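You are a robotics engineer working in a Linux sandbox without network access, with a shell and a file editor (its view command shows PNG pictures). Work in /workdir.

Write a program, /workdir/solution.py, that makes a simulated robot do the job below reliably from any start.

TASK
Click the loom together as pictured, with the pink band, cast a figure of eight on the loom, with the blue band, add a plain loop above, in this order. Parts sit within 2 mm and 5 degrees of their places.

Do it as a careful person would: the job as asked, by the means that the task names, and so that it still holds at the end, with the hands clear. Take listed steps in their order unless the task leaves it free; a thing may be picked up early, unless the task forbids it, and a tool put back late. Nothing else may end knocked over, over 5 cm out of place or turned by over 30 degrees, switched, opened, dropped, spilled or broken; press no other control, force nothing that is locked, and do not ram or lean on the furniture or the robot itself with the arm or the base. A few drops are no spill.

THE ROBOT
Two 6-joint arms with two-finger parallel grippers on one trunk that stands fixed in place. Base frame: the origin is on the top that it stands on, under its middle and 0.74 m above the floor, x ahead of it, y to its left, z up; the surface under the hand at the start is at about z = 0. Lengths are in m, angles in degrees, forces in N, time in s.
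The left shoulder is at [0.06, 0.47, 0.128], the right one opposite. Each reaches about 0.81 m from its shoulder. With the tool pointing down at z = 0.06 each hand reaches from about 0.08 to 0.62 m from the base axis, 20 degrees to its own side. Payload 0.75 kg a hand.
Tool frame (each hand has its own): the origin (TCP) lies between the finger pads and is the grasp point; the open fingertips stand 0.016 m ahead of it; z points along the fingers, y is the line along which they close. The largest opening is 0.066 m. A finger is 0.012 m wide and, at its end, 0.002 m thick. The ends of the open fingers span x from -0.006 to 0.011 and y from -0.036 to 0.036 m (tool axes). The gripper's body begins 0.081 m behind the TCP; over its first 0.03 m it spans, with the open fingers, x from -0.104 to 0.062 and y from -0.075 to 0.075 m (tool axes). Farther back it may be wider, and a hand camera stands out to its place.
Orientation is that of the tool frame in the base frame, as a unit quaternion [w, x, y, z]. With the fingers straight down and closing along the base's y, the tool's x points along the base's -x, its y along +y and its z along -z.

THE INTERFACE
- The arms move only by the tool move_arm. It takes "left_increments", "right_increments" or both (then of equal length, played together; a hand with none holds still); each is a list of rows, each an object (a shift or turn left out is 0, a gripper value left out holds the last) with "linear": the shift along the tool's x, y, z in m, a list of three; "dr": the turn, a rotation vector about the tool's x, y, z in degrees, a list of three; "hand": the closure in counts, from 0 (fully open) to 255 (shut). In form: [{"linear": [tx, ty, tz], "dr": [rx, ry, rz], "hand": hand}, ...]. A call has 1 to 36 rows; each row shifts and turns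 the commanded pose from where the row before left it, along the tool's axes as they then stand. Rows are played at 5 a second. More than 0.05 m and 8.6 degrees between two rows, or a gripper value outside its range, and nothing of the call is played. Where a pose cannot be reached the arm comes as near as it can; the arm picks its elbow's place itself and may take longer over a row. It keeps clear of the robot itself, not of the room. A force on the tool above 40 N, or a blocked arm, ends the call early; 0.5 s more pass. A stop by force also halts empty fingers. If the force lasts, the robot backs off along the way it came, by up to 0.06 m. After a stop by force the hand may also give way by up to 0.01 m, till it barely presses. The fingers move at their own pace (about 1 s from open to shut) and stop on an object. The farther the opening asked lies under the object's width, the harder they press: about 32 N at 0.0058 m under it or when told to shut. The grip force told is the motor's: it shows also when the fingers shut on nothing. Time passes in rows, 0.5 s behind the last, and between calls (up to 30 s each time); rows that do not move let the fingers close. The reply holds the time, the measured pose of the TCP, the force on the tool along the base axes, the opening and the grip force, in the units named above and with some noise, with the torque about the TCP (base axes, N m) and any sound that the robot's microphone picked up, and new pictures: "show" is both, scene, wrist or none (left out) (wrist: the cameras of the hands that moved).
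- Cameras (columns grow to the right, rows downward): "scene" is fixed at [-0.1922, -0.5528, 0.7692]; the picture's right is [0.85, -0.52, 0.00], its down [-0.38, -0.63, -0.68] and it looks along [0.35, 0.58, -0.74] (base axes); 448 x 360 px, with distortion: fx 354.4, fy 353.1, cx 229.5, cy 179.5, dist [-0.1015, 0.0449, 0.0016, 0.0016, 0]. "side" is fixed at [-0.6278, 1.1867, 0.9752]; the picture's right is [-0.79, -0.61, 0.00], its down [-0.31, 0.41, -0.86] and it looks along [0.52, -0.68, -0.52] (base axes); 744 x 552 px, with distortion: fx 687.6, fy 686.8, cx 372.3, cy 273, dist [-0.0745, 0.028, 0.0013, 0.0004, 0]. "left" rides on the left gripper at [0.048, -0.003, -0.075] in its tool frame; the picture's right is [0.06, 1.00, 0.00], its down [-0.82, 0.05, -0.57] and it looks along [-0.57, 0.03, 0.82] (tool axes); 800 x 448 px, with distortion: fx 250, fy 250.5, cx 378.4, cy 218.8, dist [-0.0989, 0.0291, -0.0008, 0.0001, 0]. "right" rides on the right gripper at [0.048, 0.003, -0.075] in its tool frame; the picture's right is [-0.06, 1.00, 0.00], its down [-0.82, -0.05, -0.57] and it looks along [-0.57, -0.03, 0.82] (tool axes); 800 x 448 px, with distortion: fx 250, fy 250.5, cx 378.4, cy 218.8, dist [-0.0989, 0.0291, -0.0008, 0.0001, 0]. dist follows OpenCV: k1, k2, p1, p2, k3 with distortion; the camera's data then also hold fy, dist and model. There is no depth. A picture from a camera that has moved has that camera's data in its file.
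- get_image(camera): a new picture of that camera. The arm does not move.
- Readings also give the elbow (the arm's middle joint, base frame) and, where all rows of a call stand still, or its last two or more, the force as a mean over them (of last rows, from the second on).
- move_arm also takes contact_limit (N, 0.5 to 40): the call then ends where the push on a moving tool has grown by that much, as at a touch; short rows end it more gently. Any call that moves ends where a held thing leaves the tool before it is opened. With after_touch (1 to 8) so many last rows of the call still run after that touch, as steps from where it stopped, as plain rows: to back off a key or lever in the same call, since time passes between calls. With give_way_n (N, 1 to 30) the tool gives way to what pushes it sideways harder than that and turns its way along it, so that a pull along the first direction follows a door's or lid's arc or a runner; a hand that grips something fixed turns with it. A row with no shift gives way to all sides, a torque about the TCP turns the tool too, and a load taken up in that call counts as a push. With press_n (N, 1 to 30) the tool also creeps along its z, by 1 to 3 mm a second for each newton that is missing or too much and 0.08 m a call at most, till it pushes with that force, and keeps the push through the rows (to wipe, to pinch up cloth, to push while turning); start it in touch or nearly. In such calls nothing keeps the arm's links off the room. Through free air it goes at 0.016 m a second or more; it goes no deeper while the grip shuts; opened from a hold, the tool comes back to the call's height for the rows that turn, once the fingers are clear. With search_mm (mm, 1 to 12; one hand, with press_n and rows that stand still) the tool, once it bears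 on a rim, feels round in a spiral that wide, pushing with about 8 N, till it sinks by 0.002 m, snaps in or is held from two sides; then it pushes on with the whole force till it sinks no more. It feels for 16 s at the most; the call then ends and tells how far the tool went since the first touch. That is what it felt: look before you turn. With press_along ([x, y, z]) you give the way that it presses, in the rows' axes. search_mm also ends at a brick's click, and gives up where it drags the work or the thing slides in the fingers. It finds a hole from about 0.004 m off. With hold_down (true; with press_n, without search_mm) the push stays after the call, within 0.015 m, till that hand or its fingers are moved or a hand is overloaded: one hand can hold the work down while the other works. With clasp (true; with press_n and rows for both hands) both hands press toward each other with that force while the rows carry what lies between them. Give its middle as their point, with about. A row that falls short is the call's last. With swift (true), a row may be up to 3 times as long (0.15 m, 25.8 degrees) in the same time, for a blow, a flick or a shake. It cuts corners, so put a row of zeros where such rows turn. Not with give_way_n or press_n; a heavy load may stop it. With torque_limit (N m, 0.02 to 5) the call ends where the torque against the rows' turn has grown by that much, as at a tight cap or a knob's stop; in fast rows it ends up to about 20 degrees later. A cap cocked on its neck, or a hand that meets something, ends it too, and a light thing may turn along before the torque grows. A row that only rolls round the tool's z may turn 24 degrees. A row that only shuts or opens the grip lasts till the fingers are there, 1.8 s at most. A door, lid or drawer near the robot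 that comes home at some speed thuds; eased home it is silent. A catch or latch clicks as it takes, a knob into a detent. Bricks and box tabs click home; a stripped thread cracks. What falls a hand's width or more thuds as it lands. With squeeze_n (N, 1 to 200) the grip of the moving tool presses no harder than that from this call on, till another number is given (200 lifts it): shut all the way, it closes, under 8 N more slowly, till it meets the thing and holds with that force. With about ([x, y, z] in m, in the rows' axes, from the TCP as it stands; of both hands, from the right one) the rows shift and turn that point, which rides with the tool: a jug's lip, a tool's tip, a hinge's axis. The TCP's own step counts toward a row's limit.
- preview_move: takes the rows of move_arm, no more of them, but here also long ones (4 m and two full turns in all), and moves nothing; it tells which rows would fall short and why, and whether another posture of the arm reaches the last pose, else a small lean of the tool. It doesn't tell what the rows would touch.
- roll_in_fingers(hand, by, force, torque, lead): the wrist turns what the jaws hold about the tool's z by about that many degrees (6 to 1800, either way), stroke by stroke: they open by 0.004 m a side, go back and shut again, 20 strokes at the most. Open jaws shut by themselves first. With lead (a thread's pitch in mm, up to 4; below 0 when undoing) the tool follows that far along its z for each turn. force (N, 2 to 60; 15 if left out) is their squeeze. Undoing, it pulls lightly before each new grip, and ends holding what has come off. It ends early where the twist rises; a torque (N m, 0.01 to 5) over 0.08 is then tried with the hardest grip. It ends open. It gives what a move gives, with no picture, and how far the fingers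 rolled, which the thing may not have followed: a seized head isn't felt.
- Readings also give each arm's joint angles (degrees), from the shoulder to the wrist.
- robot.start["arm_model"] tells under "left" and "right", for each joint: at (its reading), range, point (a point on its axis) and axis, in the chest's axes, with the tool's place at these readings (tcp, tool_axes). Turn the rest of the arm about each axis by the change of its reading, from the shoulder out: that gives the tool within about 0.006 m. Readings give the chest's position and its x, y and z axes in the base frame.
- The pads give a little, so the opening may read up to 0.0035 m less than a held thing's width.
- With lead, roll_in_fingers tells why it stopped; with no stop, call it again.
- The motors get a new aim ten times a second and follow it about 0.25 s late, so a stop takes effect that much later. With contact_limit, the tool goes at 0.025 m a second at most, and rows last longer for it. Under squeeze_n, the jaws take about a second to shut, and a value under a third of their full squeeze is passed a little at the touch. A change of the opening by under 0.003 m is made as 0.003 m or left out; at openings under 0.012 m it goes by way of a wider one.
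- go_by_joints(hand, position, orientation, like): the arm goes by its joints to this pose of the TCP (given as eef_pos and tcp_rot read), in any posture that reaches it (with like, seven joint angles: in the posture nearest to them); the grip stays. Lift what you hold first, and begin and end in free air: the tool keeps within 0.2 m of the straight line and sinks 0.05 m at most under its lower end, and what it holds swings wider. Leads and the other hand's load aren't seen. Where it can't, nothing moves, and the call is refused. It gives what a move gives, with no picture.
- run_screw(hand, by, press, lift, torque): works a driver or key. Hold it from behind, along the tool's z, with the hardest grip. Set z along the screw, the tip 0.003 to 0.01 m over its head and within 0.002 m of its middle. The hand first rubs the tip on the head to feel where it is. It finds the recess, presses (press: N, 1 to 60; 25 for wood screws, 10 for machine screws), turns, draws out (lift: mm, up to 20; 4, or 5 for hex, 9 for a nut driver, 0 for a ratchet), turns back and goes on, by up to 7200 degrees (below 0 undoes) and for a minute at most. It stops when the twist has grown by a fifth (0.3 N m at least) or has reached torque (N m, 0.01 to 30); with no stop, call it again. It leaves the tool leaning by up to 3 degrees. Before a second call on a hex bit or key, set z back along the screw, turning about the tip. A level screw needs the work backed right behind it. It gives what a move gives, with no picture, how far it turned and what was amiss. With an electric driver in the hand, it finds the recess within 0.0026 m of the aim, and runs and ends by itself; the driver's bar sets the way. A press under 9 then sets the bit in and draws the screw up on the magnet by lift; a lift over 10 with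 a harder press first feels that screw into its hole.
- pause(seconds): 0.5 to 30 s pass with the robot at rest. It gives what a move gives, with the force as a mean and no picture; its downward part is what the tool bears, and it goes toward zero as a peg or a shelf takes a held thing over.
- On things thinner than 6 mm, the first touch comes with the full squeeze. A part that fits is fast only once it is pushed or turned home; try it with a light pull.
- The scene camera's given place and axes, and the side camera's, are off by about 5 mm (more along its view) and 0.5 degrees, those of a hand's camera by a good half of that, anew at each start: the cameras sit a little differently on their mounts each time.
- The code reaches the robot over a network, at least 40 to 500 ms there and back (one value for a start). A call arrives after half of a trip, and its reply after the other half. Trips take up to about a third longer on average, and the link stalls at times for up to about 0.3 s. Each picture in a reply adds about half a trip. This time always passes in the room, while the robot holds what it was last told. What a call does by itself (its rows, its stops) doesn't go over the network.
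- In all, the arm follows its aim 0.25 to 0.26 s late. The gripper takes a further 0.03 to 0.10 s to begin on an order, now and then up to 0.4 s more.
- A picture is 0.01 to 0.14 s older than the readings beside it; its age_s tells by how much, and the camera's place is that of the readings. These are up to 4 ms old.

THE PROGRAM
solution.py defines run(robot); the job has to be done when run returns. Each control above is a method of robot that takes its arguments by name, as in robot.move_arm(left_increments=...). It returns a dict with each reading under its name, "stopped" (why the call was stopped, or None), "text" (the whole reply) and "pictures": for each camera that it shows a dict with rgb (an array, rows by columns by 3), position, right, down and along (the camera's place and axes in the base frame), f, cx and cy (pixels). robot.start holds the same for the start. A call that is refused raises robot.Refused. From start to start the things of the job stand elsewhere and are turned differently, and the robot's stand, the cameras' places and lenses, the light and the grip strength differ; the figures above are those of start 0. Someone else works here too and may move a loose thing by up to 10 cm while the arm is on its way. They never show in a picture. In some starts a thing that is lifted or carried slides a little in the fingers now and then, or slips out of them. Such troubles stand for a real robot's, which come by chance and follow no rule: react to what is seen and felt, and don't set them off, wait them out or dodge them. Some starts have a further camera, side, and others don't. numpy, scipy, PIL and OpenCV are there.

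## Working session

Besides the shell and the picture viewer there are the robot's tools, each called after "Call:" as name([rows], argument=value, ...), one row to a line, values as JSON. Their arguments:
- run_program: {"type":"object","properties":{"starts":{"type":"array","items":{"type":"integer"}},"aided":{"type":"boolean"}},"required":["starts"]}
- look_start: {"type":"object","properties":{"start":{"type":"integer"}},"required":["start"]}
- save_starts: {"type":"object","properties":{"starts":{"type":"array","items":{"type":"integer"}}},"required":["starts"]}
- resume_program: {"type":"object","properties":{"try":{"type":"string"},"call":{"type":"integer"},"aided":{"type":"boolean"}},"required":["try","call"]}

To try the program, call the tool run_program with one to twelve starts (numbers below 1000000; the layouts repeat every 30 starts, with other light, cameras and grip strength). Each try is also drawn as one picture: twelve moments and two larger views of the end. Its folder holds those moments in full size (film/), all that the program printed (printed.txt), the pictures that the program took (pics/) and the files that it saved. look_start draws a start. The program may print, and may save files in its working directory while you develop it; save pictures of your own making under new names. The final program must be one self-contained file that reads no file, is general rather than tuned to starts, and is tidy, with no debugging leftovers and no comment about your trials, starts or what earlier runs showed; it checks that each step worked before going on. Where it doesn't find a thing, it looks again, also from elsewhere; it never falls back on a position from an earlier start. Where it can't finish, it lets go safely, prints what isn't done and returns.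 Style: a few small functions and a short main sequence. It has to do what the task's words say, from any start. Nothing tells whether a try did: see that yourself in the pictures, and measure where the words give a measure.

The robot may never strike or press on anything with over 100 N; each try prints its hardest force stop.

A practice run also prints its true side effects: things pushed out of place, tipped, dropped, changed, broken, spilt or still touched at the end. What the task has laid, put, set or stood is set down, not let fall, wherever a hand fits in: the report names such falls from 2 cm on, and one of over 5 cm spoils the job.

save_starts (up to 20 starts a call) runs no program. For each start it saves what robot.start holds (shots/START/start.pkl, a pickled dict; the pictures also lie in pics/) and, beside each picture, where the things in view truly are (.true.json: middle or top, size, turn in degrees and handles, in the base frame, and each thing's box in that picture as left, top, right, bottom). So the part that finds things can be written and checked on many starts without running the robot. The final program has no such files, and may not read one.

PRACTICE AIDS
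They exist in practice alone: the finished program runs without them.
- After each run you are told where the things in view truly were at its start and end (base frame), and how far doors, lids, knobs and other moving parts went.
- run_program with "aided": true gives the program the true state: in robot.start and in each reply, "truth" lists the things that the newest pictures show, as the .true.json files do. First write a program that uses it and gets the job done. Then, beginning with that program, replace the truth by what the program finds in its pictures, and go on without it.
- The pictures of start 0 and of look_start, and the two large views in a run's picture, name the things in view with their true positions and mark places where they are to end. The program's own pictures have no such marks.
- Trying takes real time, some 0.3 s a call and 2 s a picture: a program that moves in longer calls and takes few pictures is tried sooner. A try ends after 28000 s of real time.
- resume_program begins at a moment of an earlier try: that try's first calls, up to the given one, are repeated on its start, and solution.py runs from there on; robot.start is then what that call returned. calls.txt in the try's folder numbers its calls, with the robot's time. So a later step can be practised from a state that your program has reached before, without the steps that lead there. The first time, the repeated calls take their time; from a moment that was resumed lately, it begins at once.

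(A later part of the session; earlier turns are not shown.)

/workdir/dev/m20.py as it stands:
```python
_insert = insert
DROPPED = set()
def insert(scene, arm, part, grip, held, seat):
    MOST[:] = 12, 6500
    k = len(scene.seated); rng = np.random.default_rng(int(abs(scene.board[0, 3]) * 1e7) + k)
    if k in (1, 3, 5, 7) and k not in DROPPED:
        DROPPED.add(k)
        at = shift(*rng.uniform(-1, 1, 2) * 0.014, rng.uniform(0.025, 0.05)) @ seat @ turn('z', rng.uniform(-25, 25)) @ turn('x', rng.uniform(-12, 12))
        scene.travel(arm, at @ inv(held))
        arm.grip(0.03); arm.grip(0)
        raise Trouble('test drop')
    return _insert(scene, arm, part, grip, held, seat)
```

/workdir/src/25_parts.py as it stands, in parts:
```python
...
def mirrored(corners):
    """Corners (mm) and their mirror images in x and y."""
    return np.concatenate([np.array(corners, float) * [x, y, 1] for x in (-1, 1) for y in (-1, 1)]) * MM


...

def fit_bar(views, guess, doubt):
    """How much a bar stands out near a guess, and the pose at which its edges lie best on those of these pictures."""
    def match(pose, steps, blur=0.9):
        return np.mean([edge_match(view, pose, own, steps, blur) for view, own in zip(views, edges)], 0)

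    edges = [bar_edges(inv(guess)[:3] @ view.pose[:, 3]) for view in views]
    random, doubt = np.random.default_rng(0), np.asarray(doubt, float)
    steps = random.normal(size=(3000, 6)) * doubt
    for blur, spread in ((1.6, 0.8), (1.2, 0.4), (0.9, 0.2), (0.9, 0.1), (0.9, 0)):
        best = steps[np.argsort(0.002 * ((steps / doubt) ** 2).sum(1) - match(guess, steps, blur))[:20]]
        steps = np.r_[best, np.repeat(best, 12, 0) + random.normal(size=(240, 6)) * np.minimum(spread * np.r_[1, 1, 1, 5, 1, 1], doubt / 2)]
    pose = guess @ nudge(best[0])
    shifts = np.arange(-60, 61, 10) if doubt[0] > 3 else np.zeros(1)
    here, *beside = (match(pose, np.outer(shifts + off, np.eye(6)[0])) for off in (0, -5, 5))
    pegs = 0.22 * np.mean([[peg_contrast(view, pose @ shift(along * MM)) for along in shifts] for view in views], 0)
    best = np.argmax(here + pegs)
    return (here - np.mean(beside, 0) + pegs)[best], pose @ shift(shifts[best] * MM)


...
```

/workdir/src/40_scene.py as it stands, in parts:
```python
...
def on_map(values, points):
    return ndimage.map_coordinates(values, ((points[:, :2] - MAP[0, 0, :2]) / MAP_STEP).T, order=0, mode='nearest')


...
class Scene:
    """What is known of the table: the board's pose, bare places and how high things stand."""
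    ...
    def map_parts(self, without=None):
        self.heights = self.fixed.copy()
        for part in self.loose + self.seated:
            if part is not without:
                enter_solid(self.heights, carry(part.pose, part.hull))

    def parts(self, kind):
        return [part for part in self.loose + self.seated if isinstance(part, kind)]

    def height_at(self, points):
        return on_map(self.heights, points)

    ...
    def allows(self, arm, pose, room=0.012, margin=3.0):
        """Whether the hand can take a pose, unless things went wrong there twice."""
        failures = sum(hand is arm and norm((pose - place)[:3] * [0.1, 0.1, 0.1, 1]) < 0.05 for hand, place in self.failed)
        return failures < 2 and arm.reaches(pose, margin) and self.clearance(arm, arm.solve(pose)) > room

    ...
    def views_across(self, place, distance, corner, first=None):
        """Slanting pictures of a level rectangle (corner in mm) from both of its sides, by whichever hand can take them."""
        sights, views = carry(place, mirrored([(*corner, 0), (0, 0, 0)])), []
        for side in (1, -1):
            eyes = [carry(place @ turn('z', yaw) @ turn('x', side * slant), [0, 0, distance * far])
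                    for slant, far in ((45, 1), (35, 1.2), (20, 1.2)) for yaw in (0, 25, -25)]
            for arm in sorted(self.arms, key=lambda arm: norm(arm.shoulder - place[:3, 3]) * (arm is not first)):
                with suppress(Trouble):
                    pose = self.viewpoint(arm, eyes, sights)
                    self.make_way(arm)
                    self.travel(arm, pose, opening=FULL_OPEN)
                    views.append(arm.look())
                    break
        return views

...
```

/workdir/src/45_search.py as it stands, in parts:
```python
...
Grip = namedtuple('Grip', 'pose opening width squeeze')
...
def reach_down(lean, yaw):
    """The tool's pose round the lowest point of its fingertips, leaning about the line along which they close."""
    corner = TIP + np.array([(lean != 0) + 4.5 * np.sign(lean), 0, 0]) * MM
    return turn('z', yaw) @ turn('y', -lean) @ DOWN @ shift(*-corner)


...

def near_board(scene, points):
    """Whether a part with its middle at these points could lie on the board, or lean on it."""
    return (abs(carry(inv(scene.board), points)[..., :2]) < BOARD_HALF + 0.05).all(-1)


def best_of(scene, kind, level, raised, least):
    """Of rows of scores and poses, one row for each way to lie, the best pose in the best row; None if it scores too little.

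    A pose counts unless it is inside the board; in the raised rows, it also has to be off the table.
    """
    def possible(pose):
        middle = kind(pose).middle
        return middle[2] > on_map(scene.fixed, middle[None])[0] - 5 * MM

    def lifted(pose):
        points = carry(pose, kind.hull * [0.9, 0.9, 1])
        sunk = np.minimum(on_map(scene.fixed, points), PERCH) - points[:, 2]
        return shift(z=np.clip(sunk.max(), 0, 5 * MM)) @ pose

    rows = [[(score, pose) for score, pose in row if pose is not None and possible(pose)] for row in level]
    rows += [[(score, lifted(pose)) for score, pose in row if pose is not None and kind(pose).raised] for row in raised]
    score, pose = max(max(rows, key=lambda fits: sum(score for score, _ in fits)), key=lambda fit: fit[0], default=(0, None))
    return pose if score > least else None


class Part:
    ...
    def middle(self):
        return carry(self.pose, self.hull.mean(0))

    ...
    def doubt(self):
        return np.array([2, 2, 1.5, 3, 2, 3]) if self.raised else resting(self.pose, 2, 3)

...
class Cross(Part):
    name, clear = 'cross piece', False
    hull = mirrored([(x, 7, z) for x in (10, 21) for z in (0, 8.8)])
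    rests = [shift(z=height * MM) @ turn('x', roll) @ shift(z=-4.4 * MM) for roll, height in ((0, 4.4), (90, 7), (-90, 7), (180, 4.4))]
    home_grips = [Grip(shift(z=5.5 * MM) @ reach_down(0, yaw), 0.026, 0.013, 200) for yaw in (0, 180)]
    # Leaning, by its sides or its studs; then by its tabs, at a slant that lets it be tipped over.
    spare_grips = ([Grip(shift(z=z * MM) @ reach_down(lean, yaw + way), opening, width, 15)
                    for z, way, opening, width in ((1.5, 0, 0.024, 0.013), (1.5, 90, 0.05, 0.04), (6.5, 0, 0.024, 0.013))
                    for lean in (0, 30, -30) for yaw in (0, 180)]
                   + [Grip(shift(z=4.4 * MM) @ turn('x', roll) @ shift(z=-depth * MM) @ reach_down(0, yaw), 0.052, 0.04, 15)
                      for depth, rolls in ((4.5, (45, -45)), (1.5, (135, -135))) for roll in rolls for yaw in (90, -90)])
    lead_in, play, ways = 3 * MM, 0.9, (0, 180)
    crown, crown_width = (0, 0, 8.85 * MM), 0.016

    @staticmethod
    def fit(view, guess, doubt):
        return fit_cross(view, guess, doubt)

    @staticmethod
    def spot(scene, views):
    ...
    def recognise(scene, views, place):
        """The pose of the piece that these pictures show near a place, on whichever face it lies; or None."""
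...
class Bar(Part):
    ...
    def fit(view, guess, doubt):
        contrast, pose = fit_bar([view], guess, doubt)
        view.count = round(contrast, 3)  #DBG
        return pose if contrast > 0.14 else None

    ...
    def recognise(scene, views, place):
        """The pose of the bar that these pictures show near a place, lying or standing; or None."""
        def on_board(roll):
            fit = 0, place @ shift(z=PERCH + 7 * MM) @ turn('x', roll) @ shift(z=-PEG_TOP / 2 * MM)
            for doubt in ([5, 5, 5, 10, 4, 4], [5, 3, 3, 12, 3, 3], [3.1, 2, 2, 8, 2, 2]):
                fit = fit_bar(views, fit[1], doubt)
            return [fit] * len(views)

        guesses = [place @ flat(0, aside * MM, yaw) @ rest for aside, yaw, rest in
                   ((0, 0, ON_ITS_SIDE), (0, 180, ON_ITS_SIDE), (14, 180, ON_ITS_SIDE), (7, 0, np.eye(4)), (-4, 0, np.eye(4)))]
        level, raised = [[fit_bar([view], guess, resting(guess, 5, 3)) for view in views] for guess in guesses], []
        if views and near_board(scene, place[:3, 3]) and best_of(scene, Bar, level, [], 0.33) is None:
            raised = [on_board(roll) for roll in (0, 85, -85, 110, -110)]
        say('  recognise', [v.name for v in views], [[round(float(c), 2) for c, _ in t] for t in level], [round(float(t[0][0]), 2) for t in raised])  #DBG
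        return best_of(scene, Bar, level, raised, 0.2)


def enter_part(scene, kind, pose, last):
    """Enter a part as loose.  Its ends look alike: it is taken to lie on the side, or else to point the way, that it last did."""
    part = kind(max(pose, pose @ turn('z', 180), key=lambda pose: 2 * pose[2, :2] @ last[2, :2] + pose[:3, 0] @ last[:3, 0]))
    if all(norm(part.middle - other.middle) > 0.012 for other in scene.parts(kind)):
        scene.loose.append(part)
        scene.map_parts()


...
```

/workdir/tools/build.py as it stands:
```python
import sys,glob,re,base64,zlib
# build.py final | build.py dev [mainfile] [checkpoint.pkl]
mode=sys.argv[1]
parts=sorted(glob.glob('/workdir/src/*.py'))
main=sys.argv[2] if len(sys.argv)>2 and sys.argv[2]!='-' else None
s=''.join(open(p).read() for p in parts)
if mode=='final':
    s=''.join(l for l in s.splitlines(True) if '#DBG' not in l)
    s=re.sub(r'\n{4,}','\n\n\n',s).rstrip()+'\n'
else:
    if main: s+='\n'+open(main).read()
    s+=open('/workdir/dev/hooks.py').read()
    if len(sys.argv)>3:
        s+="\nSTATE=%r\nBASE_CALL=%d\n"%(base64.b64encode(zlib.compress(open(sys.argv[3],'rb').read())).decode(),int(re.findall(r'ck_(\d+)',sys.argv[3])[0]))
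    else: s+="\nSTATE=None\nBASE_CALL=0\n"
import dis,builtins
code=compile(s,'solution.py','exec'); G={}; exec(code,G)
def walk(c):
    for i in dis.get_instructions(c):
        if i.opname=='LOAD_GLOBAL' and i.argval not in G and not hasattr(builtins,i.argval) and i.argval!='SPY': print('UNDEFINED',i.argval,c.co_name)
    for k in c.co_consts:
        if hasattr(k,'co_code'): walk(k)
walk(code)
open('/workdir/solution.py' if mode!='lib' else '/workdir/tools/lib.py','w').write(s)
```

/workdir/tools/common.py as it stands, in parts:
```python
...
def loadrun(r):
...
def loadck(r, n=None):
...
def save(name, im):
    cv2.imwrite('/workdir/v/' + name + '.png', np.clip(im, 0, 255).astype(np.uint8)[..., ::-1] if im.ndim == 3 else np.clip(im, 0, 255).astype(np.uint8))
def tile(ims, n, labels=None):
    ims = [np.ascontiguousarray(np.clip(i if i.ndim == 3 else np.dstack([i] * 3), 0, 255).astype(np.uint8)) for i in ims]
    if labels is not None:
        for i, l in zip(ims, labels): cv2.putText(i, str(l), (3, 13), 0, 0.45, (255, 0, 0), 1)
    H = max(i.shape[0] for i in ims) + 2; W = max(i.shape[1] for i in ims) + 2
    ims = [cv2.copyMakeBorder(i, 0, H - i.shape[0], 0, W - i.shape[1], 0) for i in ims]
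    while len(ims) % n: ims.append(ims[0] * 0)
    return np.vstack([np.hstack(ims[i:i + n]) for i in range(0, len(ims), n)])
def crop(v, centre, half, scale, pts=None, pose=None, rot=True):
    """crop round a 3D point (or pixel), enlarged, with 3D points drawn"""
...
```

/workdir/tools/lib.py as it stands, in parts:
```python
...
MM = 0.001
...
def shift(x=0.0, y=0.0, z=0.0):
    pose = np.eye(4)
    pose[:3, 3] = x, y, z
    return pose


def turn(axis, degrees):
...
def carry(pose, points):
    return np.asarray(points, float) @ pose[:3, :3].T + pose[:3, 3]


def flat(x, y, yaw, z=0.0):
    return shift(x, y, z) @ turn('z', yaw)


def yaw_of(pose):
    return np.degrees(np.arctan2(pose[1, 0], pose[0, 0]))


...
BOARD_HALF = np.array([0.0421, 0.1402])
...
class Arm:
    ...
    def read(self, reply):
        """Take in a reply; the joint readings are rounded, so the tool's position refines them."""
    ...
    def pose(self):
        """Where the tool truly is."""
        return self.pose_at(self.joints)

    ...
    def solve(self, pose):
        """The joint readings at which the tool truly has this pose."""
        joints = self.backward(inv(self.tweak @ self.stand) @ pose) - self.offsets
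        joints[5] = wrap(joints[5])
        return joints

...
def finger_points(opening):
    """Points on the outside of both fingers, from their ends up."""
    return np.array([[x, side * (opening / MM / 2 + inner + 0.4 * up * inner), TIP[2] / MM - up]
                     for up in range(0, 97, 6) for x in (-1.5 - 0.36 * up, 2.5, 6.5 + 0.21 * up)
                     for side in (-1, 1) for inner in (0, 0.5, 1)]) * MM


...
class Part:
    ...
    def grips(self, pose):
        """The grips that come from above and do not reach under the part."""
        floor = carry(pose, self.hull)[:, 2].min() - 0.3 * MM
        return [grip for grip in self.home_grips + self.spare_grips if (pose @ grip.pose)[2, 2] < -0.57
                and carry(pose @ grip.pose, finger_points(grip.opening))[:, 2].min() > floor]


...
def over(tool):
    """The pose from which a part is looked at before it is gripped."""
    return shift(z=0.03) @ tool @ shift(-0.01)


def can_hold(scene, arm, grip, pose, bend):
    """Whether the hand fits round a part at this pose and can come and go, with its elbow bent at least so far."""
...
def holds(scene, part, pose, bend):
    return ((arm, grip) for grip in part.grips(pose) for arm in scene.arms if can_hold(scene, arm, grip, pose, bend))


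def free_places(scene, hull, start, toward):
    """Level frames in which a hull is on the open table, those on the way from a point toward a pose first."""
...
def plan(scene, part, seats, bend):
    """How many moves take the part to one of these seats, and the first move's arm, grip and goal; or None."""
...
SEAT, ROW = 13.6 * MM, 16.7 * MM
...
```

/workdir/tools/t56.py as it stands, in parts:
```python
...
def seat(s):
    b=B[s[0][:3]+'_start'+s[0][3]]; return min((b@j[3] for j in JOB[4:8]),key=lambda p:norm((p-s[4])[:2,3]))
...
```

```bash
cd /workdir/tools; cat > t98.py <<'EOF'
from common import *
Scene.permits=lambda *a: True
sc=loadck(sys.argv[1],int(sys.argv[2])); sc.map_parts()
for part in [p for p in sc.loose if p.raised]:
    kind=type(part); p=part.pose; sc.map_parts(without=part)
    print((inv(sc.board)@p)[:3].round(3),part.floor)
    for g in part.grips(p):
        f=carry(p@g.pose,finger_points(g.opening)); d=sc.height_at(f)-f[:,2]; k=d.argmax()
        print(' grip',[k for k,x in enumerate(kind.home_grips+kind.spare_grips) if x is g],'pen %.1f'%(d[k]/MM),carry(inv(sc.board),f[k])/MM,[(a.solve(p@g.pose).round(),bool(sc.allows(a,p@g.pose)),bool(sc.allows(a,over(p@g.pose)))) for a in sc.arms])
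    seats=[sc.board@flat(0,-.09,0,SEAT)@turn('z',y) for y in kind.ways]
    for b in (45,35,20):
        r=plan(sc,part,seats,b); print(b,r and (r[0],r[1][0].side,r[1][2][:3].round(2)))
EOF
python t98.py 052 725
```

```text
[[ 1.   -0.05  0.01 -0.01]
 [-0.05 -1.    0.    0.05]
 [ 0.01 -0.   -1.    0.02]] 0.011987212212781175
 grip [24] pen -0.5 [-37.83  55.03  12.49] [(array([ 54.,  13., 130.,  93.,  29.,  58.]), True, True), (array([nan, nan, nan, nan, nan, nan]), False, False)]
 grip [25] pen -0.5 [-37.83  55.03  12.49] [(array([  54.,   13.,  130.,   91.,   28., -120.]), True, True), (array([nan, nan, nan, nan, nan, nan]), False, False)]
 grip [26] pen -0.4 [14.04 33.28 22.76] [(array([ 73.,  56.,  49., -15., 120., 159.]), False, False), (array([ 70.,  28., 103.,  65.,  10., -80.]), False, True)]
 grip [27] pen 4.3 [14.27 37.15 18.15] [(array([ 73.,  57.,  47., -15., 120., -21.]), False, False), (array([ 70.,  28., 104.,  69.,  10.,  96.]), False, True)]
45 None
35 None
20 None
```

```bash
cd /workdir/tools; cat >> t98.py <<'EOF'
    b=35
    first=list(holds(sc,part,p,b)); print(len(first))
    for rest in part.rests:
        n=0;m=0;t=0
        for place in free_places(sc,carry(rest,part.hull),part.middle,seats[0]):
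            goal=place@rest; t+=1
            for arm,grip in first:
                if (goal@grip.pose)[2,2]<-0.57 and can_hold(sc,arm,grip,goal,37):
                    n+=1; H=list(holds(sc,part,goal,37))
                    if n<4: print('   ',goal[:2,3]/MM,yaw_of(goal),[(a.side[0],[k for k,x in enumerate(kind.home_grips+kind.spare_grips) if x is g][0]) for a,g in H])
            if n>300: break
        print(rest[2,:3].round(),t,n)
EOF
python t98.py 052 725 | tail -n +10
```

```text
20 None
2
[0. 0. 1.] 5000 0
[0. 1. 0.] 5182 0
    [163.81 -25.8 ] 119.99999999999999 [('l', 24), ('r', 24)]
    [164.4 -12. ] 90.0 [('l', 24), ('r', 24)]
    [164.4 -44. ] 90.0 [('l', 24), ('r', 24)]
[ 0. -1.  0.] 763 301
    [160. -12.] -90.00000000000001 [('l', 25), ('r', 25)]
    [160. -44.] -90.00000000000001 [('l', 25), ('r', 25)]
    [160. -60.] -90.00000000000001 [('l', 25), ('r', 25)]
[ 0.  0. -1.] 1147 301
```

```bash
cd /workdir/tools; cat > t99.py <<'EOF'
from common import *
import time
Scene.permits=lambda *a: True
sc=loadck('052',725); sc.map_parts()
part=[p for p in sc.loose if p.raised][0]; kind=Cross; p=part.pose; sc.map_parts(without=part)
seats=[sc.board@flat(0,-.09,0,SEAT)@turn('z',y) for y in kind.ways]
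first=list(holds(sc,part,p,35)); rest=part.rests[2]; n=0; t=time.time(); ok=[]
ix=lambda g:[k for k,x in enumerate(kind.home_grips+kind.spare_grips) if x is g][0]
for place in free_places(sc,carry(rest,part.hull),part.middle,seats[0]):
    goal=place@rest
    for arm,grip in first:
        if (goal@grip.pose)[2,2]<-0.57 and can_hold(sc,arm,grip,goal,37):
            n+=1; H=[(a.side[0],ix(g)) for a,g in holds(sc,part,goal,37) if ix(g)<24]
            if H: ok.append(n); 
            if H and len(ok)<8: print(n,goal[:2,3]/MM,round(yaw_of(goal)),H)
print(n,len(ok),time.time()-t)
EOF
python t99.py
```

```text
9 [146.2  -24.19] 150 [('r', 21)]
17 [146.2  -40.19] 150 [('r', 21)]
25 [141.8   23.81] -150 [('r', 21)]
26 [141.8   23.81] -150 [('r', 21)]
31 [146.2  -56.19] 150 [('r', 21)]
34 [155.6 -92. ] -90 [('r', 21)]
35 [163.81 -89.8 ] 120 [('r', 21)]
2634 1747 8.981637239456177
```

```bash
cd /workdir/tools; cat >> t99.py <<'EOF'
ends=[(arm,grip,seat) for seat,grip,arm in product(seats,part.home_grips,sc.arms) if sc.allows(arm,over(seat@grip.pose)) and arm.solve(seat@grip.pose)[2]>45]
print([(a.side,ix(g)) for a,g,s in ends])
stands=list(islice((pl for pl in free_places(sc,part.hull,part.middle,seats[0]) if any(can_hold(sc,a,g,pl,37) for a,g,_ in ends)),300))
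print(len(stands),np.ptp([s[:2,3] for s in stands],axis=0))
G=kind.home_grips+kind.spare_grips
for k in (20,21,22,23):
    for a in sc.arms: print(k,a.side,round((stands[0]@G[k].pose)[2,2],2),sum(can_hold(sc,a,G[k],s,37) for s in stands),sum(can_hold(sc,a,G[k],s,37) for s in stands[::3]))
print(plan(sc,part,seats,35) is None)
EOF
python t99.py | tail -11
```

```text
[('right', 0), ('right', 1), ('right', 0), ('right', 1)]
300 [0.18 0.21]
20 left -0.71 28 14
20 right -0.71 34 14
21 left -0.71 0 0
21 right -0.71 0 0
22 left -0.71 0 0
22 right -0.71 0 0
23 left -0.71 29 8
23 right -0.71 32 13
True
```

```bash
cd /workdir && python - <<'EOF'
p='src/45_search.py'; s=open(p).read()
s=s.replace("turn('x', roll) @ shift(z=-depth * MM) @ reach_down(0, yaw), 0.052","turn('x', roll + yaw / 30) @ shift(z=-depth * MM) @ reach_down(0, yaw), 0.052")
open(p,'w').write(s)
EOF
python tools/build.py lib; cd tools; python t98.py 052 725 | grep -E '^(45|35|20) '; cat > t100.py <<'EOF'
from common import *
import time
Scene.permits=lambda *a: True
sc=loadck('052',725); kind=getattr(lib,sys.argv[1]); sc.loose=[p for p in sc.loose if not p.raised]; sc.map_parts(); base=list(sc.loose)
rng=np.random.default_rng(0)
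seats=[sc.board@(flat(0,-.09,0,SEAT) if kind is Cross else flat(ROW,.06,-90,SEAT))@turn('z',y) for y in kind.ways]
for rest in kind.rests:
    R=[];bad=[];t=time.time()
    while len(R)<30:
        pl=flat(rng.uniform(0.05,0.4),rng.uniform(-0.35,0.35),rng.uniform(0,360)); part=kind(pl@rest); sc.loose=list(base); sc.map_parts()
        if on_map(ndimage.maximum_filter(sc.heights,5),carry(part.pose,kind.hull)).max()>0: continue
        sc.loose.append(part)
        for b in (45,35,20):
            r=plan(sc,part,seats,b)
            if r: break
        R.append(r[0] if r else 0)
        if not r: bad.append((int(pl[0,3]/MM),int(pl[1,3]/MM),int(yaw_of(pl)),len(list(holds(sc,part,part.pose,20)))))
    print(rest[2,:3].round(),np.bincount(R),bad,'%.0fs'%(time.time()-t))
EOF
python t100.py Bar > /tmp/a.txt & python t100.py Cross; wait; cat /tmp/a.txt
```

```text
45 (3, 'left', array([[-1.  , -0.  , -0.  ,  0.14],
35 (3, 'left', array([[-1.  , -0.  , -0.  ,  0.14],
20 (3, 'left', array([[-1.  , -0.  , -0.  ,  0.14],
[0. 0. 1.] [ 0 13 17] [] 5s
[0. 1. 0.] [ 6  0 15  9] [(192, 286, 15, 0), (351, -176, 50, 0), (188, 287, -157, 0), (197, 264, 31, 0), (89, -65, 0, 0), (295, -144, -83, 0)] 9s
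[ 0. -1.  0.] [ 7  0 15  8] [(116, 254, -156, 0), (219, 279, 30, 0), (380, -210, -175, 0), (103, 62, -109, 0), (365, -110, 86, 0), (304, -292, 126, 0), (188, -208, -22, 0)] 10s
[ 0.  0. -1.] [ 3  0  0 27] [(285, 182, 39, 0), (119, 95, -76, 0), (199, 240, 29, 0)] 14s
[ 0.  1. -0.] [ 0  0 23  7] [] 10s
[ 0. -1. -0.] [ 1  0 20  9] [(75, 0, -92, 0)] 16s
[0. 0. 1.] [ 0 19 11] [] 4s
```

```bash
cd /workdir && python - <<'EOF'
p='src/45_search.py'; s=open(p).read()
old=s[s.index("    # Leaning, by its sides or its studs"):s.index("    lead_in, play, ways = 3 * MM")]
new='''    # Leaning, by its sides or its studs; by its tabs, at a slant that lets it be tipped over; by its faces as it lies on a side.
    spare_grips = ([Grip(shift(z=z * MM) @ reach_down(lean, yaw + way), opening, width, 15)
                    for z, way, opening, width in ((1.5, 0, 0.024, 0.013), (1.5, 90, 0.05, 0.04), (6.5, 0, 0.024, 0.013))
                    for lean in (0, 30, -30) for yaw in (0, 180)]
                   + [Grip(shift(z=4.4 * MM) @ turn('x', roll + yaw / 30) @ shift(z=-depth * MM) @ reach_down(0, yaw), 0.052, 0.04, 15)
                      for depth, rolls in ((4.5, (45, -45)), (1.5, (135, -135))) for roll in rolls for yaw in (90, -90)]
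                   + [Grip(shift(z=4.4 * MM) @ turn('x', roll) @ shift(z=-3 * MM) @ reach_down(lean, yaw), 0.022, 0.008, 15)
                      for roll in (90, -90) for lean in (0, 30, -30) for yaw in (0, 180)])
'''
s=s.replace(old,new)
open(p,'w').write(s)
EOF
python tools/build.py lib; cd tools; python t100.py Cross & python t96.py | cut -c1-100 | grep -e None -e ' 90 ' ; wait; cd ..; python tools/build.py dev dev/m20.py runs/052_start19/ck_725.pkl
```

```text
2 Cross 90 floor 9.1 grips 10 holds 3 45 (3, 'left', [36], 'tips z 15.1') 0s
20 Cross 90 floor 9.2 grips 10 holds 12 45 (3, 'right', [34], 'tips z 13.7') 1s
[0. 0. 1.] [ 0 13 17] [] 4s
[0. 1. 0.] [ 0  0 15 15] [] 17s
[ 0. -1.  0.] [ 0  0 15 15] [] 20s
[ 0.  0. -1.] [ 3  0  0 27] [(285, 182, 39, 0), (119, 95, -76, 0), (199, 240, 29, 0)] 16s
```

Call:
resume_program(try="052_start19", call=725, aided=true)

```text
start 19: the program ran to its end; ended at 3062 s after 1756 calls; force stops 0; side effects: none; picture: runs/053_start19/film.png
truly, at the start (base frame, m): cross piece middle [0.258, -0.261, 0.005], turned 171.0 degrees; cross piece middle [0.366, -0.104, 0.005], turned 75.0 degrees; cross piece middle [0.089, -0.312, 0.005], turned 36.0 degrees; cross piece middle [0.067, -0.078, 0.005], turned -24.0 degrees; peg bar middle [0.317, -0.017, 0.004], turned 92.0 degrees; peg bar middle [0.369, 0.119, 0.004], turned -70.0 degrees; peg bar middle [0.266, 0.376, 0.004], turned 28.0 degrees; peg bar middle [0.303, 0.258, 0.004], turned -80.0 degrees; loom board middle [0.235, 0.02, 0.009], turned -90.0 degrees; cast-on chart middle [0.499, -0.2, 0.089], turned -90.0 degrees; leaflet middle [0.554, 0.246, 0.133], turned -91.0 degrees; notebook middle [0.535, -0.54, 0.007], turned -82.0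 degrees
truly, at the end (base frame, m): cross piece middle [0.235, 0.11, 0.019], turned 90.0 degrees; cross piece middle [0.235, -0.07, 0.019], turned 90.0 degrees; cross piece middle [0.235, 0.05, 0.019], turned 89.0 degrees; cross piece middle [0.235, -0.01, 0.019], turned -90.0 degrees; peg bar middle [0.218, 0.08, 0.026], turned -90.0 degrees; peg bar middle [0.252, -0.04, 0.026], turned -90.0 degrees; peg bar middle [0.218, -0.04, 0.026], turned -90.0 degrees; peg bar middle [0.252, 0.08, 0.026], turned -90.0 degrees; pink band middle [0.252, -0.08, 0.025]; loom board middle [0.235, 0.02, 0.009], turned -90.0 degrees; blue band middle [0.252, -0.08, 0.03]; notebook middle [0.535, -0.54, 0.007], turned -82.0 degrees; cast-on chart middle [0.499, -0.2, 0.089], turned -90.0 degrees; leaflet middle [0.554, 0.246, 0.133], turned -91.0 degrees
TROUBLE 833 test drop w=0.0000
TROUBLE 1115 test drop w=0.0000
TROUBLE 1248 a peg bar was missed w=0.0340
TROUBLE 1449 a place is out of reach w=0.0080
TROUBLE 1581 a peg bar did not go into its seat w=0.0080
TROUBLE 1735 a peg bar did not go into its seat w=0.0077
TROUBLE 1884 a peg bar did not go into its seat w=0.0080
TROUBLE 2183 a peg bar was not where it had been w=0.0660
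TROUBLE 2264 test drop w=0.0000
cpu 263 calls 1756 t 3062
```

```bash
cd /workdir && sed -n '/TROUBLE 1115/,/TROUBLE 2264/p' runs/053_start19/dbg.txt | grep -v -e push -e tweak -e '\[call' -e '  ck' | cut -c1-170 | head -120
```

```text
TROUBLE 1115 test drop 0.0 [256.33 -36.27  57.28] 
 search [array([ 0.25, -0.04])]
  recognise ['r14', 'r15'] [[0.11, 0.07], [0.09, 0.06], [0.09, 0.02], [0.12, 0.08], [0.05, 0.11]] [0.11, 0.08, 0.11, 0.09, 0.07]
  hint [266. -40.] -76 None
 search [array([0.2, 0. ])]
  recognise ['l15', 'l16'] [[0.09, 0.12], [0.1, 0.08], [0.04, 0.06], [0.01, 0.1], [0.14, 0.07]] []
  hint [370.  14.] -104 None
 search [array([0.4, 0. ])]
  recognise ['l19', 'l20'] [[0.05, 0.15], [0.05, 0.12], [0.09, 0.12], [0.08, 0.2], [0.11, 0.07]] [0.09, 0.09, 0.06, 0.12, 0.06]
  hint [274. 150.] 132 (array([294.62,  99.28,  11.5 ]), 131, array([0., 0., 1.]))
peg bar 2 left [294.62  99.28] -> [304. 116.] -90.0 tilt 50.0 J3 96.0 1220
  located l21 0.074 None
  across [('l22', 0.169), ('l23', -0.014)] [array([-4.47,  3.57,  0.01])]
  down 4 [ 0.6  -0.14 -0.07] [ 0.05 -0.1   0.03] [-1.  -0.6  0.5]
  gripped 0.0 [ 0.38  0.14 -0.02  0.08 -0.11 -0.03] [ 1.32 -0.83 -0.59]
TROUBLE 1248 a peg bar was missed 0.034 [299.46 112.6   54.17] 
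 search [array([0.29, 0.1 ])]
  recognise ['l26', 'l27'] [[0.03, 0.01], [0.05, 0.04], [0.07, 0.02], [0.05, 0.03], [0.03, 0.01]] []
  hint [452.  98.] -88 None
  recognise ['l28', 'l29'] [[0.15, 0.08], [0.14, 0.06], [0.09, 0.05], [0.13, 0.08], [0.11, 0.03]] [0.02, 0.09, 0.1, 0.04, 0.04]
  hint [206.  14.] 88 None
  recognise ['l30', 'l31'] [[0.21, 0.1], [0.11, 0.12], [0.2, 0.1], [0.06, 0.07], [0.06, 0.15]] [0.1, 0.16, 0.15, 0.16, 0.13]
  hint [234.  36.] -92 None
 search [array([0.2, 0.2])]
  recognise ['r16', 'r17'] [[0.07, 0.1], [0.06, 0.05], [0.06, 0.29], [0.06, 0.04], [0.04, 0.14]] [0.01, 0.03, 0.04, 0.02, 0.04]
  hint [292. -96.] -88 (array([317.6 , -61.53,   3.66]), 89, array([-0.  ,  1.  , -0.03]))
peg bar 3 left [381.34 118.59] -> [393.96 121.75] -60.0 tilt 0.0 J3 86.0 1347
  located l34 0.265 [-0.72  0.    0.62 -0.    0.14 -0.  ]
  down 2 [-1.08  0.86 -0.04] [-0.95  0.22 -0.03] [-3.7  3.9  1.7]
  gripped 0.0243 [ 0.7   1.04 -0.16 -0.89  0.28  0.2 ] [ 0.25 -0.52 -0.18]
  in hand l35 0.34 [ 0.9  -1.2   0.12  0.04 -0.59  0.99] 0.0243
  put [ 0.51 -0.12  0.31 -0.08  0.04  0.19] [-1.4  0.9  4.2]
peg bar 2 left [393.58 121.4 ] -> [368. 116.] 0.0 tilt 47.0 J3 88.0 1403
  located l36 0.585 [-0.74  0.01 -0.72  0.    0.01 -0.01]
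  down 5 [ 0.48 -0.04  0.39] [-0.07 -0.22  0.15] [-2.1  3.   3.6]
  gripped 0.024 [-0.61 -0.32  0.07 -0.07 -0.22  0.14] [-0.25 -0.4   0.  ]
  in hand l37 0.598 [ 0.64 -1.09 -2.22  0.85  0.06  0.26] 0.024
  put [-0.01 -0.42  0.37 -0.35 -0.29 -0.42] [-1.7  2.6  4.3]
peg bar 1 left [368.42 115.74] -> [250.95 -42.21] -91.0 tilt 0.0 J3 86.0 1431
  located l38 0.288 [ 0.36  0.38  0.    0.    0.   -1.07]
  down 4 [-0.1  -0.59  0.36] [ 0.09 -0.17  0.14] [-1.8  2.2  1.1]
  gripped 0.008 [ 0.3  -1.07 -0.46  0.24 -0.07  0.24] [ 0.21 -0.52 -0.1 ]
  in hand l39 0.111 None 0.008
  in hand l39 0.325 [-57.62  -0.25  -1.13  -1.02  -1.24   0.01] 0.008
  landed 0 [-55.87   1.28  14.64  -0.74  -1.53  -0.07] [ 0.27 -1.67  4.85]
TROUBLE 1449 a place is out of reach 0.008 [252.32 -46.1   47.44] 
  put [ 0.23  0.53 -9.71 -0.36 -0.2   0.12] [-1.4  1.2  4.6]
 search [array([ 0.16, -0.02])]
  recognise ['r20', 'r21'] [[0.11, 0.19], [0.1, 0.14], [0.23, 0.14], [0.46, 0.44], [0.45, 0.44]] []
  hint [156. -26.] -88 (array([157.92, -26.77,  11.51]), -90, array([-0.,  0.,  1.]))
peg bar 1 right [157.92 -26.77] -> [250.95 -42.21] -91.0 tilt 0.0 J3 91.0 1509
  located r22 0.237 [ 0.28  1.97 -0.   -0.01 -0.    0.27]
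  down 4 [-0.95 -0.16 -1.58] [-0.19  0.35 -0.25] [ 1.   4.5 -1. ]
  down 4 [-0.67 -0.69 -0.29] [-0.12  0.47  0.11] [-0.3 -1.8  1.1]
  gripped 0.008 [ 0.78  0.96  0.3  -0.03  0.52  0.08] [ 0.16  1.09 -0.27]
  in hand r23 0.331 [-0.29 -0.04 -0.51 -0.12  2.6  -0.13] 0.008
  landed 0 [-0.99 -1.25 14.15  0.06  2.6  -0.11] [-0.84 -3.67  8.81]
  in hand r24 0.382 [-0.08  0.07 -0.55 -0.21  2.14  0.15] 0.008
  landed 1 [-0.46 -1.25 13.56 -0.08  2.11  0.1 ] [-2.2 -7.2  7.9]
  in hand r25 0.293 [-0.63 -0.03  0.37  0.22  2.67  0.13] 0.008
  landed 1 [-0.66 -1.1  10.74 -0.31  2.37  0.35] [-2.4 -4.2  4.3]
  in hand r26 0.247 [-0.56 -0.04  0.35  0.39  1.46  0.18] 0.008
  landed 1 [-0.4  -0.01  9.87  0.41  0.92 -0.22] [-1.6 -1.1  6.1]
  in hand r27 0.304 [ 0.02 -0.26 -0.16  0.31  1.24  0.49] 0.008
  landed 4 [-2.06  0.7  10.44  0.08  0.48 -0.23] [-1.3 -4.4  6.7]
  in hand r28 0.297 [-0.03  0.09 -0.59  0.14  1.46 -0.31] 0.008
  landed 3 [-1.67  2.06  9.34  0.15  0.35  0.21] [0.7 1.3 8.4]
  in hand r29 0.328 [-0.23  0.15 -0.33  0.22  1.32 -0.22] 0.008
  landed 6 [-0.84 -0.2   9.15  0.2   0.18 -0.1 ] [-1.5 -5.2  8.5]
  in hand r30 0.326 [-0.65  0.05 -0.94 -0.11  1.93 -0.28] 0.008
  landed 2 [-0.7  -0.7   8.08 -0.37  1.55 -0.38] [-2.4 -4.7  6. ]
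TROUBLE 1581 a peg bar did not go into its seat 0.008 [249.79 -38.57  39.85] 
  put [ 1.9   0.39  1.99 -0.27  1.35  0.11] [-0.2 -1.  -0.4]
 search [array([ 0.16, -0.04])]
  recognise ['r33', 'r34'] [[0.19, 0.22], [0.2, 0.15], [0.18, 0.15], [0.43, 0.46], [0.42, 0.45]] []
  hint [162. -34.] 88 (array([157.36, -34.96,  11.49]), 87, array([0., 0., 1.]))
peg bar 1 right [157.36 -34.96] -> [250.95 -42.21] -91.0 tilt 0.0 J3 93.0 1636
  located r35 0.282 [ 0.59  1.56 -0.01  0.01 -0.    0.57]
  down 3 [ 1.7  -0.05 -0.12] [ 0.03  0.1  -0.02] [ 1.3  4.8 -1. ]
  down 5 [-0.38 -0.06 -1.14] [-0.1 -0.1 -0.1] [-0.4 -3.8  0.5]
  gripped 0.0077 [-0.22 -0.26  1.16  0.16 -0.16 -0.28] [0.41 0.98 0.09]
  in hand r36 0.36 [-0.78 -0.59 -1.12 -0.29 -0.3   1.86] 0.0077
  landed 3 [-0.08  0.54 11.41  0.05  0.19 -0.05] [-2.9 -5.5  6.3]
  in hand r37 0.285 [ 0.06 -0.21 -0.38  0.66  1.13  0.25] 0.0077
  landed 4 [-0.65  0.7   9.61  0.25  0.23  0.01] [-2.8 -3.1  4.2]
  in hand r38 0.314 [ 0.21  0.25 -0.05  0.23  1.82  0.27] 0.0077
  landed 5 [-0.99  0.21  9.01 -0.21  0.33 -0.45] [-0.2 -1.9  8.8]
  in hand r39 0.316 [-0.27  0.6  -0.18  0.01  2.23 -1.24] 0.0077
  landed 8 [-1.22  0.27  9.18  0.16  0.31 -0.1 ] [-3.2 -4.6  4.7]
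  in hand r40 0.328 [-0.42  0.02  0.06 -0.35  2.81  0.34] 0.0077
  landed 5 [-2.53  0.51  9.21  0.18  0.28 -0.02] [-2.7 -6.1  5.4]
  in hand r41 0.361 [-0.22 -0.03 -0.02 -0.1   1.93 -0.86] 0.0077
  landed 5 [-1.7   0.44  9.65  0.17  0.68 -0.1 ] [ 0.2 -1.2  5.8]
  in hand r42 0.417 [-0.68 -0.12 -0.95  0.2   2.75 -0.34] 0.0077
  landed 5 [-0.23 -0.54  8.54 -0.09  0.1  -0.02] [-1.5 -5.5  5.2]
  in hand r43 0.331 [-0.88 -0.05 -0.19  0.01  2.6  -0.08] 0.0077
  landed 8 [ 0.3   1.08  7.74  0.1  -0.12  0.04] [-0.4 -2.9  5.2]
TROUBLE 1735 a peg bar did not go into its seat 0.0077 [251.77 -38.73  38.91] 
  put [ 2.4   0.83  2.84 -0.3   1.48 -0.03] [-0.9 -3.6  0.9]
 search [array([ 0.16, -0.04])]
  recognise ['r46', 'r47'] [[0.1, 0.24], [0.11, 0.15], [0.23, 0.15], [0.46, 0.45], [0.46, 0.45]] []
  hint [154. -36.] -88 (array([154.34, -37.11,  11.51]), -89, array([ 0., -0.,  1.]))
peg bar 1 right [154.34 -37.11] -> [250.95 -42.21] -91.0 tilt 0.0 J3 95.0 1792
  located r48 0.279 [-1.61  2.36 -0.   -0.    0.    0.42]
  down 4 [-0.75  0.38 -1.14] [ 0.24 -0.93 -0.23] [ 0.7 -1.8 -0.7]
  gripped 0.008 [ 1.01 -1.03  1.18 -0.03 -0.82 -0.23] [0.4  2.61 1.78]
  in hand r49 0.248 [ 1.06  0.11 -1.3  -0.03  1.06  0.85] 0.008
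  landed 3 [-1.16  1.35 12.44  0.24  0.63 -0.26] [-0.1  0.8  4.4]
  in hand r50 0.225 [-0.02 -0.05 -1.01 -0.17  0.3  -0.35] 0.008
  landed 2 [-0.54 -0.68  9.56 -0.37  0.38 -0.4 ] [-1.8 -3.1  4.6]
  in hand r51 0.24 [ 0.27 -0.19 -1.12 -0.48  2.56 -0.47] 0.008
  landed 6 [-0.4  -0.29  8.94 -0.16  0.2   0.02] [-0.9 -3.6  4.6]
  in hand r52 0.199 [ 0.15  0.15 -0.52  0.23  2.29 -0.09] 0.008
  landed 7 [-0.12  0.16  7.93  0.09  0.33  0.13] [-0.8 -3.9  4.6]
  in hand r53 0.212 [-0.18 -0.32  0.03  0.28  2.61 -0.12] 0.008
  landed 6 [-0.57  0.2   8.25  0.14 -0.24 -0.08] [-1.1 -6.2  4.9]
  in hand r54 0.165 [ 0.28  0.52 -0.78  0.08  2.37  1.25] 0.008
  landed 1 [ 2.02 -0.54  6.5  -0.04  1.69  1.14] [-0.8 -3.7  4.2]
  in hand r55 0.177 [-0.07 -0.03  0.33  0.09  0.63 -0.39] 0.008
  landed 10 [-0.09 -0.99  8.26  0.01 -0.16  0.02] [-0.9 -0.4  8. ]
```

```bash
cd /workdir/tools; cat > t101.py <<'EOF'
from common import *
log,V=loadrun('053')
last=None
for n,tt in log['truth']:
    b=[(np.round(np.array(t['centre'])*1e3).astype(int).tolist(),t['yaw'],t['tilt']) for t in tt if t['name']=='peg bar' and t['centre'][2]>0.01]
    if 380<n<520 and b!=last and b: print(n+725,b); last=b
c=np.array([.252,-.04,.02])
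save('a',tile([crop(V[k],c,(130,90),2,rot=False) for k in ('r12','r13','r14','r15')],2))
EOF
python t101.py
```

```text
1106 [([301, 118, 11], -90.0, 0), ([252, 80, 26], -90.0, 0)]
1110 [([300, 121, 35], -90.0, 0), ([252, 80, 26], -90.0, 0)]
1111 [([300, 120, 35], -90.0, 0), ([252, 80, 26], -90.0, 0)]
1112 [([278, 8, 83], -74.0, 7), ([252, 80, 26], -90.0, 0)]
1113 [([256, -33, 55], -68.0, 10), ([252, 80, 26], -90.0, 0)]
1114 [([259, -22, 29], -73.0, 49), ([252, 80, 26], -90.0, 0)]
```

View /workdir/v/a.png

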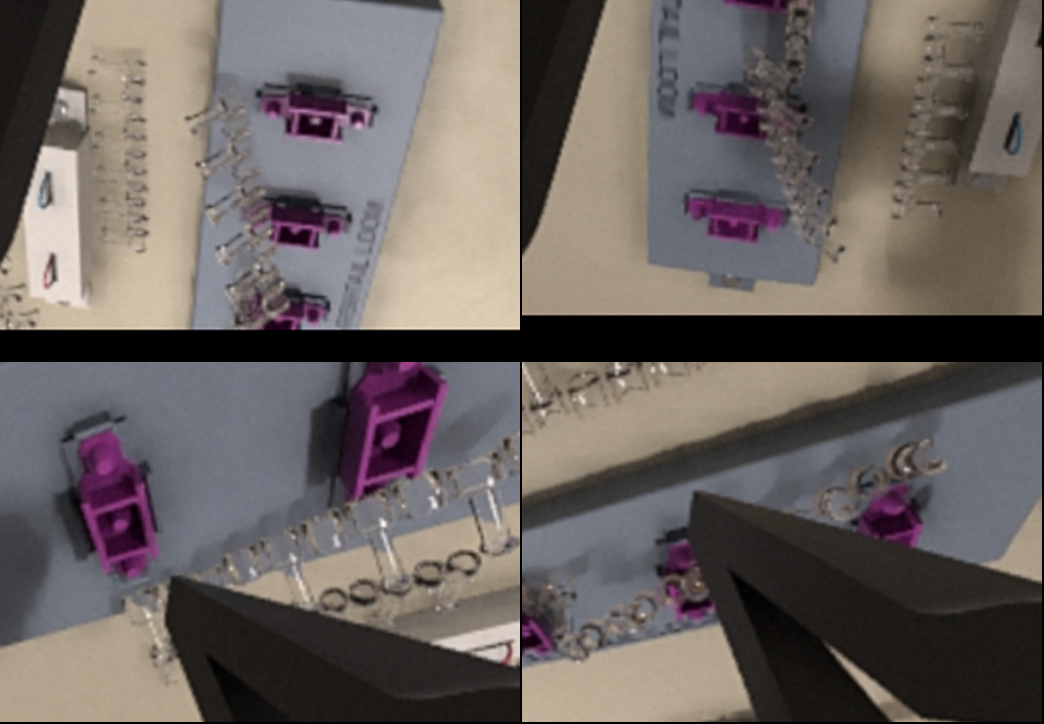

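```bash
cd /workdir && python - <<'EOF'
p='src/45_search.py'; s=open(p).read()
s=s.replace("for roll in (0, 85, -85, 110, -110)]","for roll in (0, 50, -50, 85, -85, 110, -110)]")
s=s.replace("contrast, pose = fit_bar([view], guess, doubt)","contrast, pose = fit_bar([view], guess, doubt, 10 * (doubt[0] > 3))")
s=s.replace("    if all(norm(part.middle - other.middle) > 0.012 for other in scene.parts(kind)):\n","""    room = np.ptp(kind.hull, axis=0) / 2 + 3 * MM
    if all((abs((part.middle - other.middle) @ other.pose[:3, :3]) > room).any() for other in scene.parts(kind)):
""")
s=s.replace("for doubt in ([5, 5, 5, 10, 4, 4], [5, 3, 3, 12, 3, 3], [3.1, 2, 2, 8, 2, 2]):","for doubt in ([5, 5, 5, 10, 4, 4], [5, 3, 3, 12, 3, 3], [3, 2, 2, 8, 2, 2]):")
open(p,'w').write(s)
p='src/25_parts.py'; s=open(p).read()
s=s.replace('''def fit_bar(views, guess, doubt):
    """How much a bar stands out near a guess, and the pose at which its edges lie best on those of these pictures."""
''','''def fit_bar(views, guess, doubt, span=60):
    """How much a bar stands out near a guess, and the pose at which its edges lie best on those of these pictures.

    As its barrels look alike, it is also tried shifted along itself by up to span mm.
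    """
''').replace("shifts = np.arange(-60, 61, 10) if doubt[0] > 3 else np.zeros(1)","shifts = np.arange(-span, span + 1, 10)")
open(p,'w').write(s)
p='src/40_scene.py'; s=open(p).read()
s=s.replace("""        sights, views = carry(place, mirrored([(*corner, 0), (0, 0, 0)])), []
""","""        top, views = 25 * self.near_board(place[:3, 3]), []
        sights = carry(place, mirrored([(*corner, 0), (0, 0, 0), (0, corner[1], top), (corner[0] / 2, corner[1], top)]))
""")
s=s.replace("""    def height_at(self""",'''    def near_board(self, points):
        """Whether a part with its middle at these points could lie on the board, or lean on it."""
        return (abs(carry(inv(self.board), points)[..., :2]) < BOARD_HALF + 0.04).all(-1)

    def height_at(self''')
open(p,'w').write(s)
p='src/45_search.py'; s=open(p).read()
s=s.replace(s[s.index('def near_board('):s.index('def best_of(')],'').replace('near_board(scene, ','scene.near_board(')
open(p,'w').write(s)
EOF
python tools/build.py lib; cd tools; cat >> t101.py <<'EOF'
sc=loadck('053',1115); sc.loose=[p for p in sc.loose if p.floor<3*MM and norm(p.middle[:2]-[.301,.118])>0.01]; sc.map_parts()
for vs in (('r14','r15'),('r12','r13'),('l30','l31')):
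    p=Bar.recognise(sc,[V[k] for k in vs],flat(.266,-.04,-76)); print(None if p is None else (Bar(p).middle/MM,yaw_of(p),np.degrees(np.arccos(p[2,2]))))
print([b for n,tt in log['truth'] if 390<n<420 for b in [(t['centre'],t['yaw'],t['tilt']) for t in tt if t['name']=='peg bar' and t['centre'][2]>0.01]][-2:])
EOF
python t101.py | tail -4
```

```text
(array([258.12, -24.32,  28.34]), np.float64(-74.02241248505803), np.float64(47.059895704831035))
None
None
[([0.259, -0.022, 0.029], -73.0, 49), ([0.252, 0.08, 0.026], -90.0, 0)]
```

```bash
cd /workdir && python tools/build.py dev -
```

```text
(no output)
```

Call:
run_program(starts=[20], aided=true)

```text
start 20: the program ran to its end; ended at 1257 s after 1108 calls; force stops 0; side effects: none; picture: runs/054_start20/film.png
truly, at the start (base frame, m): cross piece middle [0.14, 0.011, 0.005], turned 178.0 degrees; cross piece middle [0.371, -0.086, 0.005], turned 104.0 degrees; cross piece middle [0.348, -0.255, 0.005], turned 70.0 degrees; cross piece middle [0.239, -0.158, 0.005], turned -171.0 degrees; peg bar middle [0.18, 0.328, 0.004], turned 154.0 degrees; peg bar middle [0.293, 0.239, 0.004], turned 160.0 degrees; peg bar middle [0.391, 0.16, 0.004], turned 103.0 degrees; peg bar middle [0.361, 0.383, 0.004], turned 123.0 degrees; loom board middle [0.235, 0.07, 0.009], turned -90.0 degrees; leaflet middle [0.535, 0.231, 0.133], turned -90.0 degrees; cast-on chart middle [0.499, -0.15, 0.089], turned -90.0 degrees
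truly, at the end (base frame, m): cross piece middle [0.235, 0.16, 0.019], turned 90.0 degrees; cross piece middle [0.235, 0.04, 0.019], turned 90.0 degrees; cross piece middle [0.235, -0.02, 0.019], turned 90.0 degrees; cross piece middle [0.235, 0.1, 0.019], turned -90.0 degrees; peg bar middle [0.252, 0.01, 0.026], turned -90.0 degrees; peg bar middle [0.252, 0.13, 0.026], turned -90.0 degrees; peg bar middle [0.218, 0.01, 0.026], turned -90.0 degrees; peg bar middle [0.218, 0.13, 0.026], turned -90.0 degrees; pink band middle [0.252, -0.031, 0.025]; loom board middle [0.235, 0.07, 0.009], turned -90.0 degrees; blue band middle [0.251, -0.03, 0.03]; notebook middle [0.535, -0.49, 0.007], turned -82.0 degrees; leaflet middle [0.535, 0.231, 0.133], turned -90.0 degrees; cast-on chart middle [0.499, -0.15, 0.089], turned -90.0 degrees
cpu 92 calls 1108 t 1257
```

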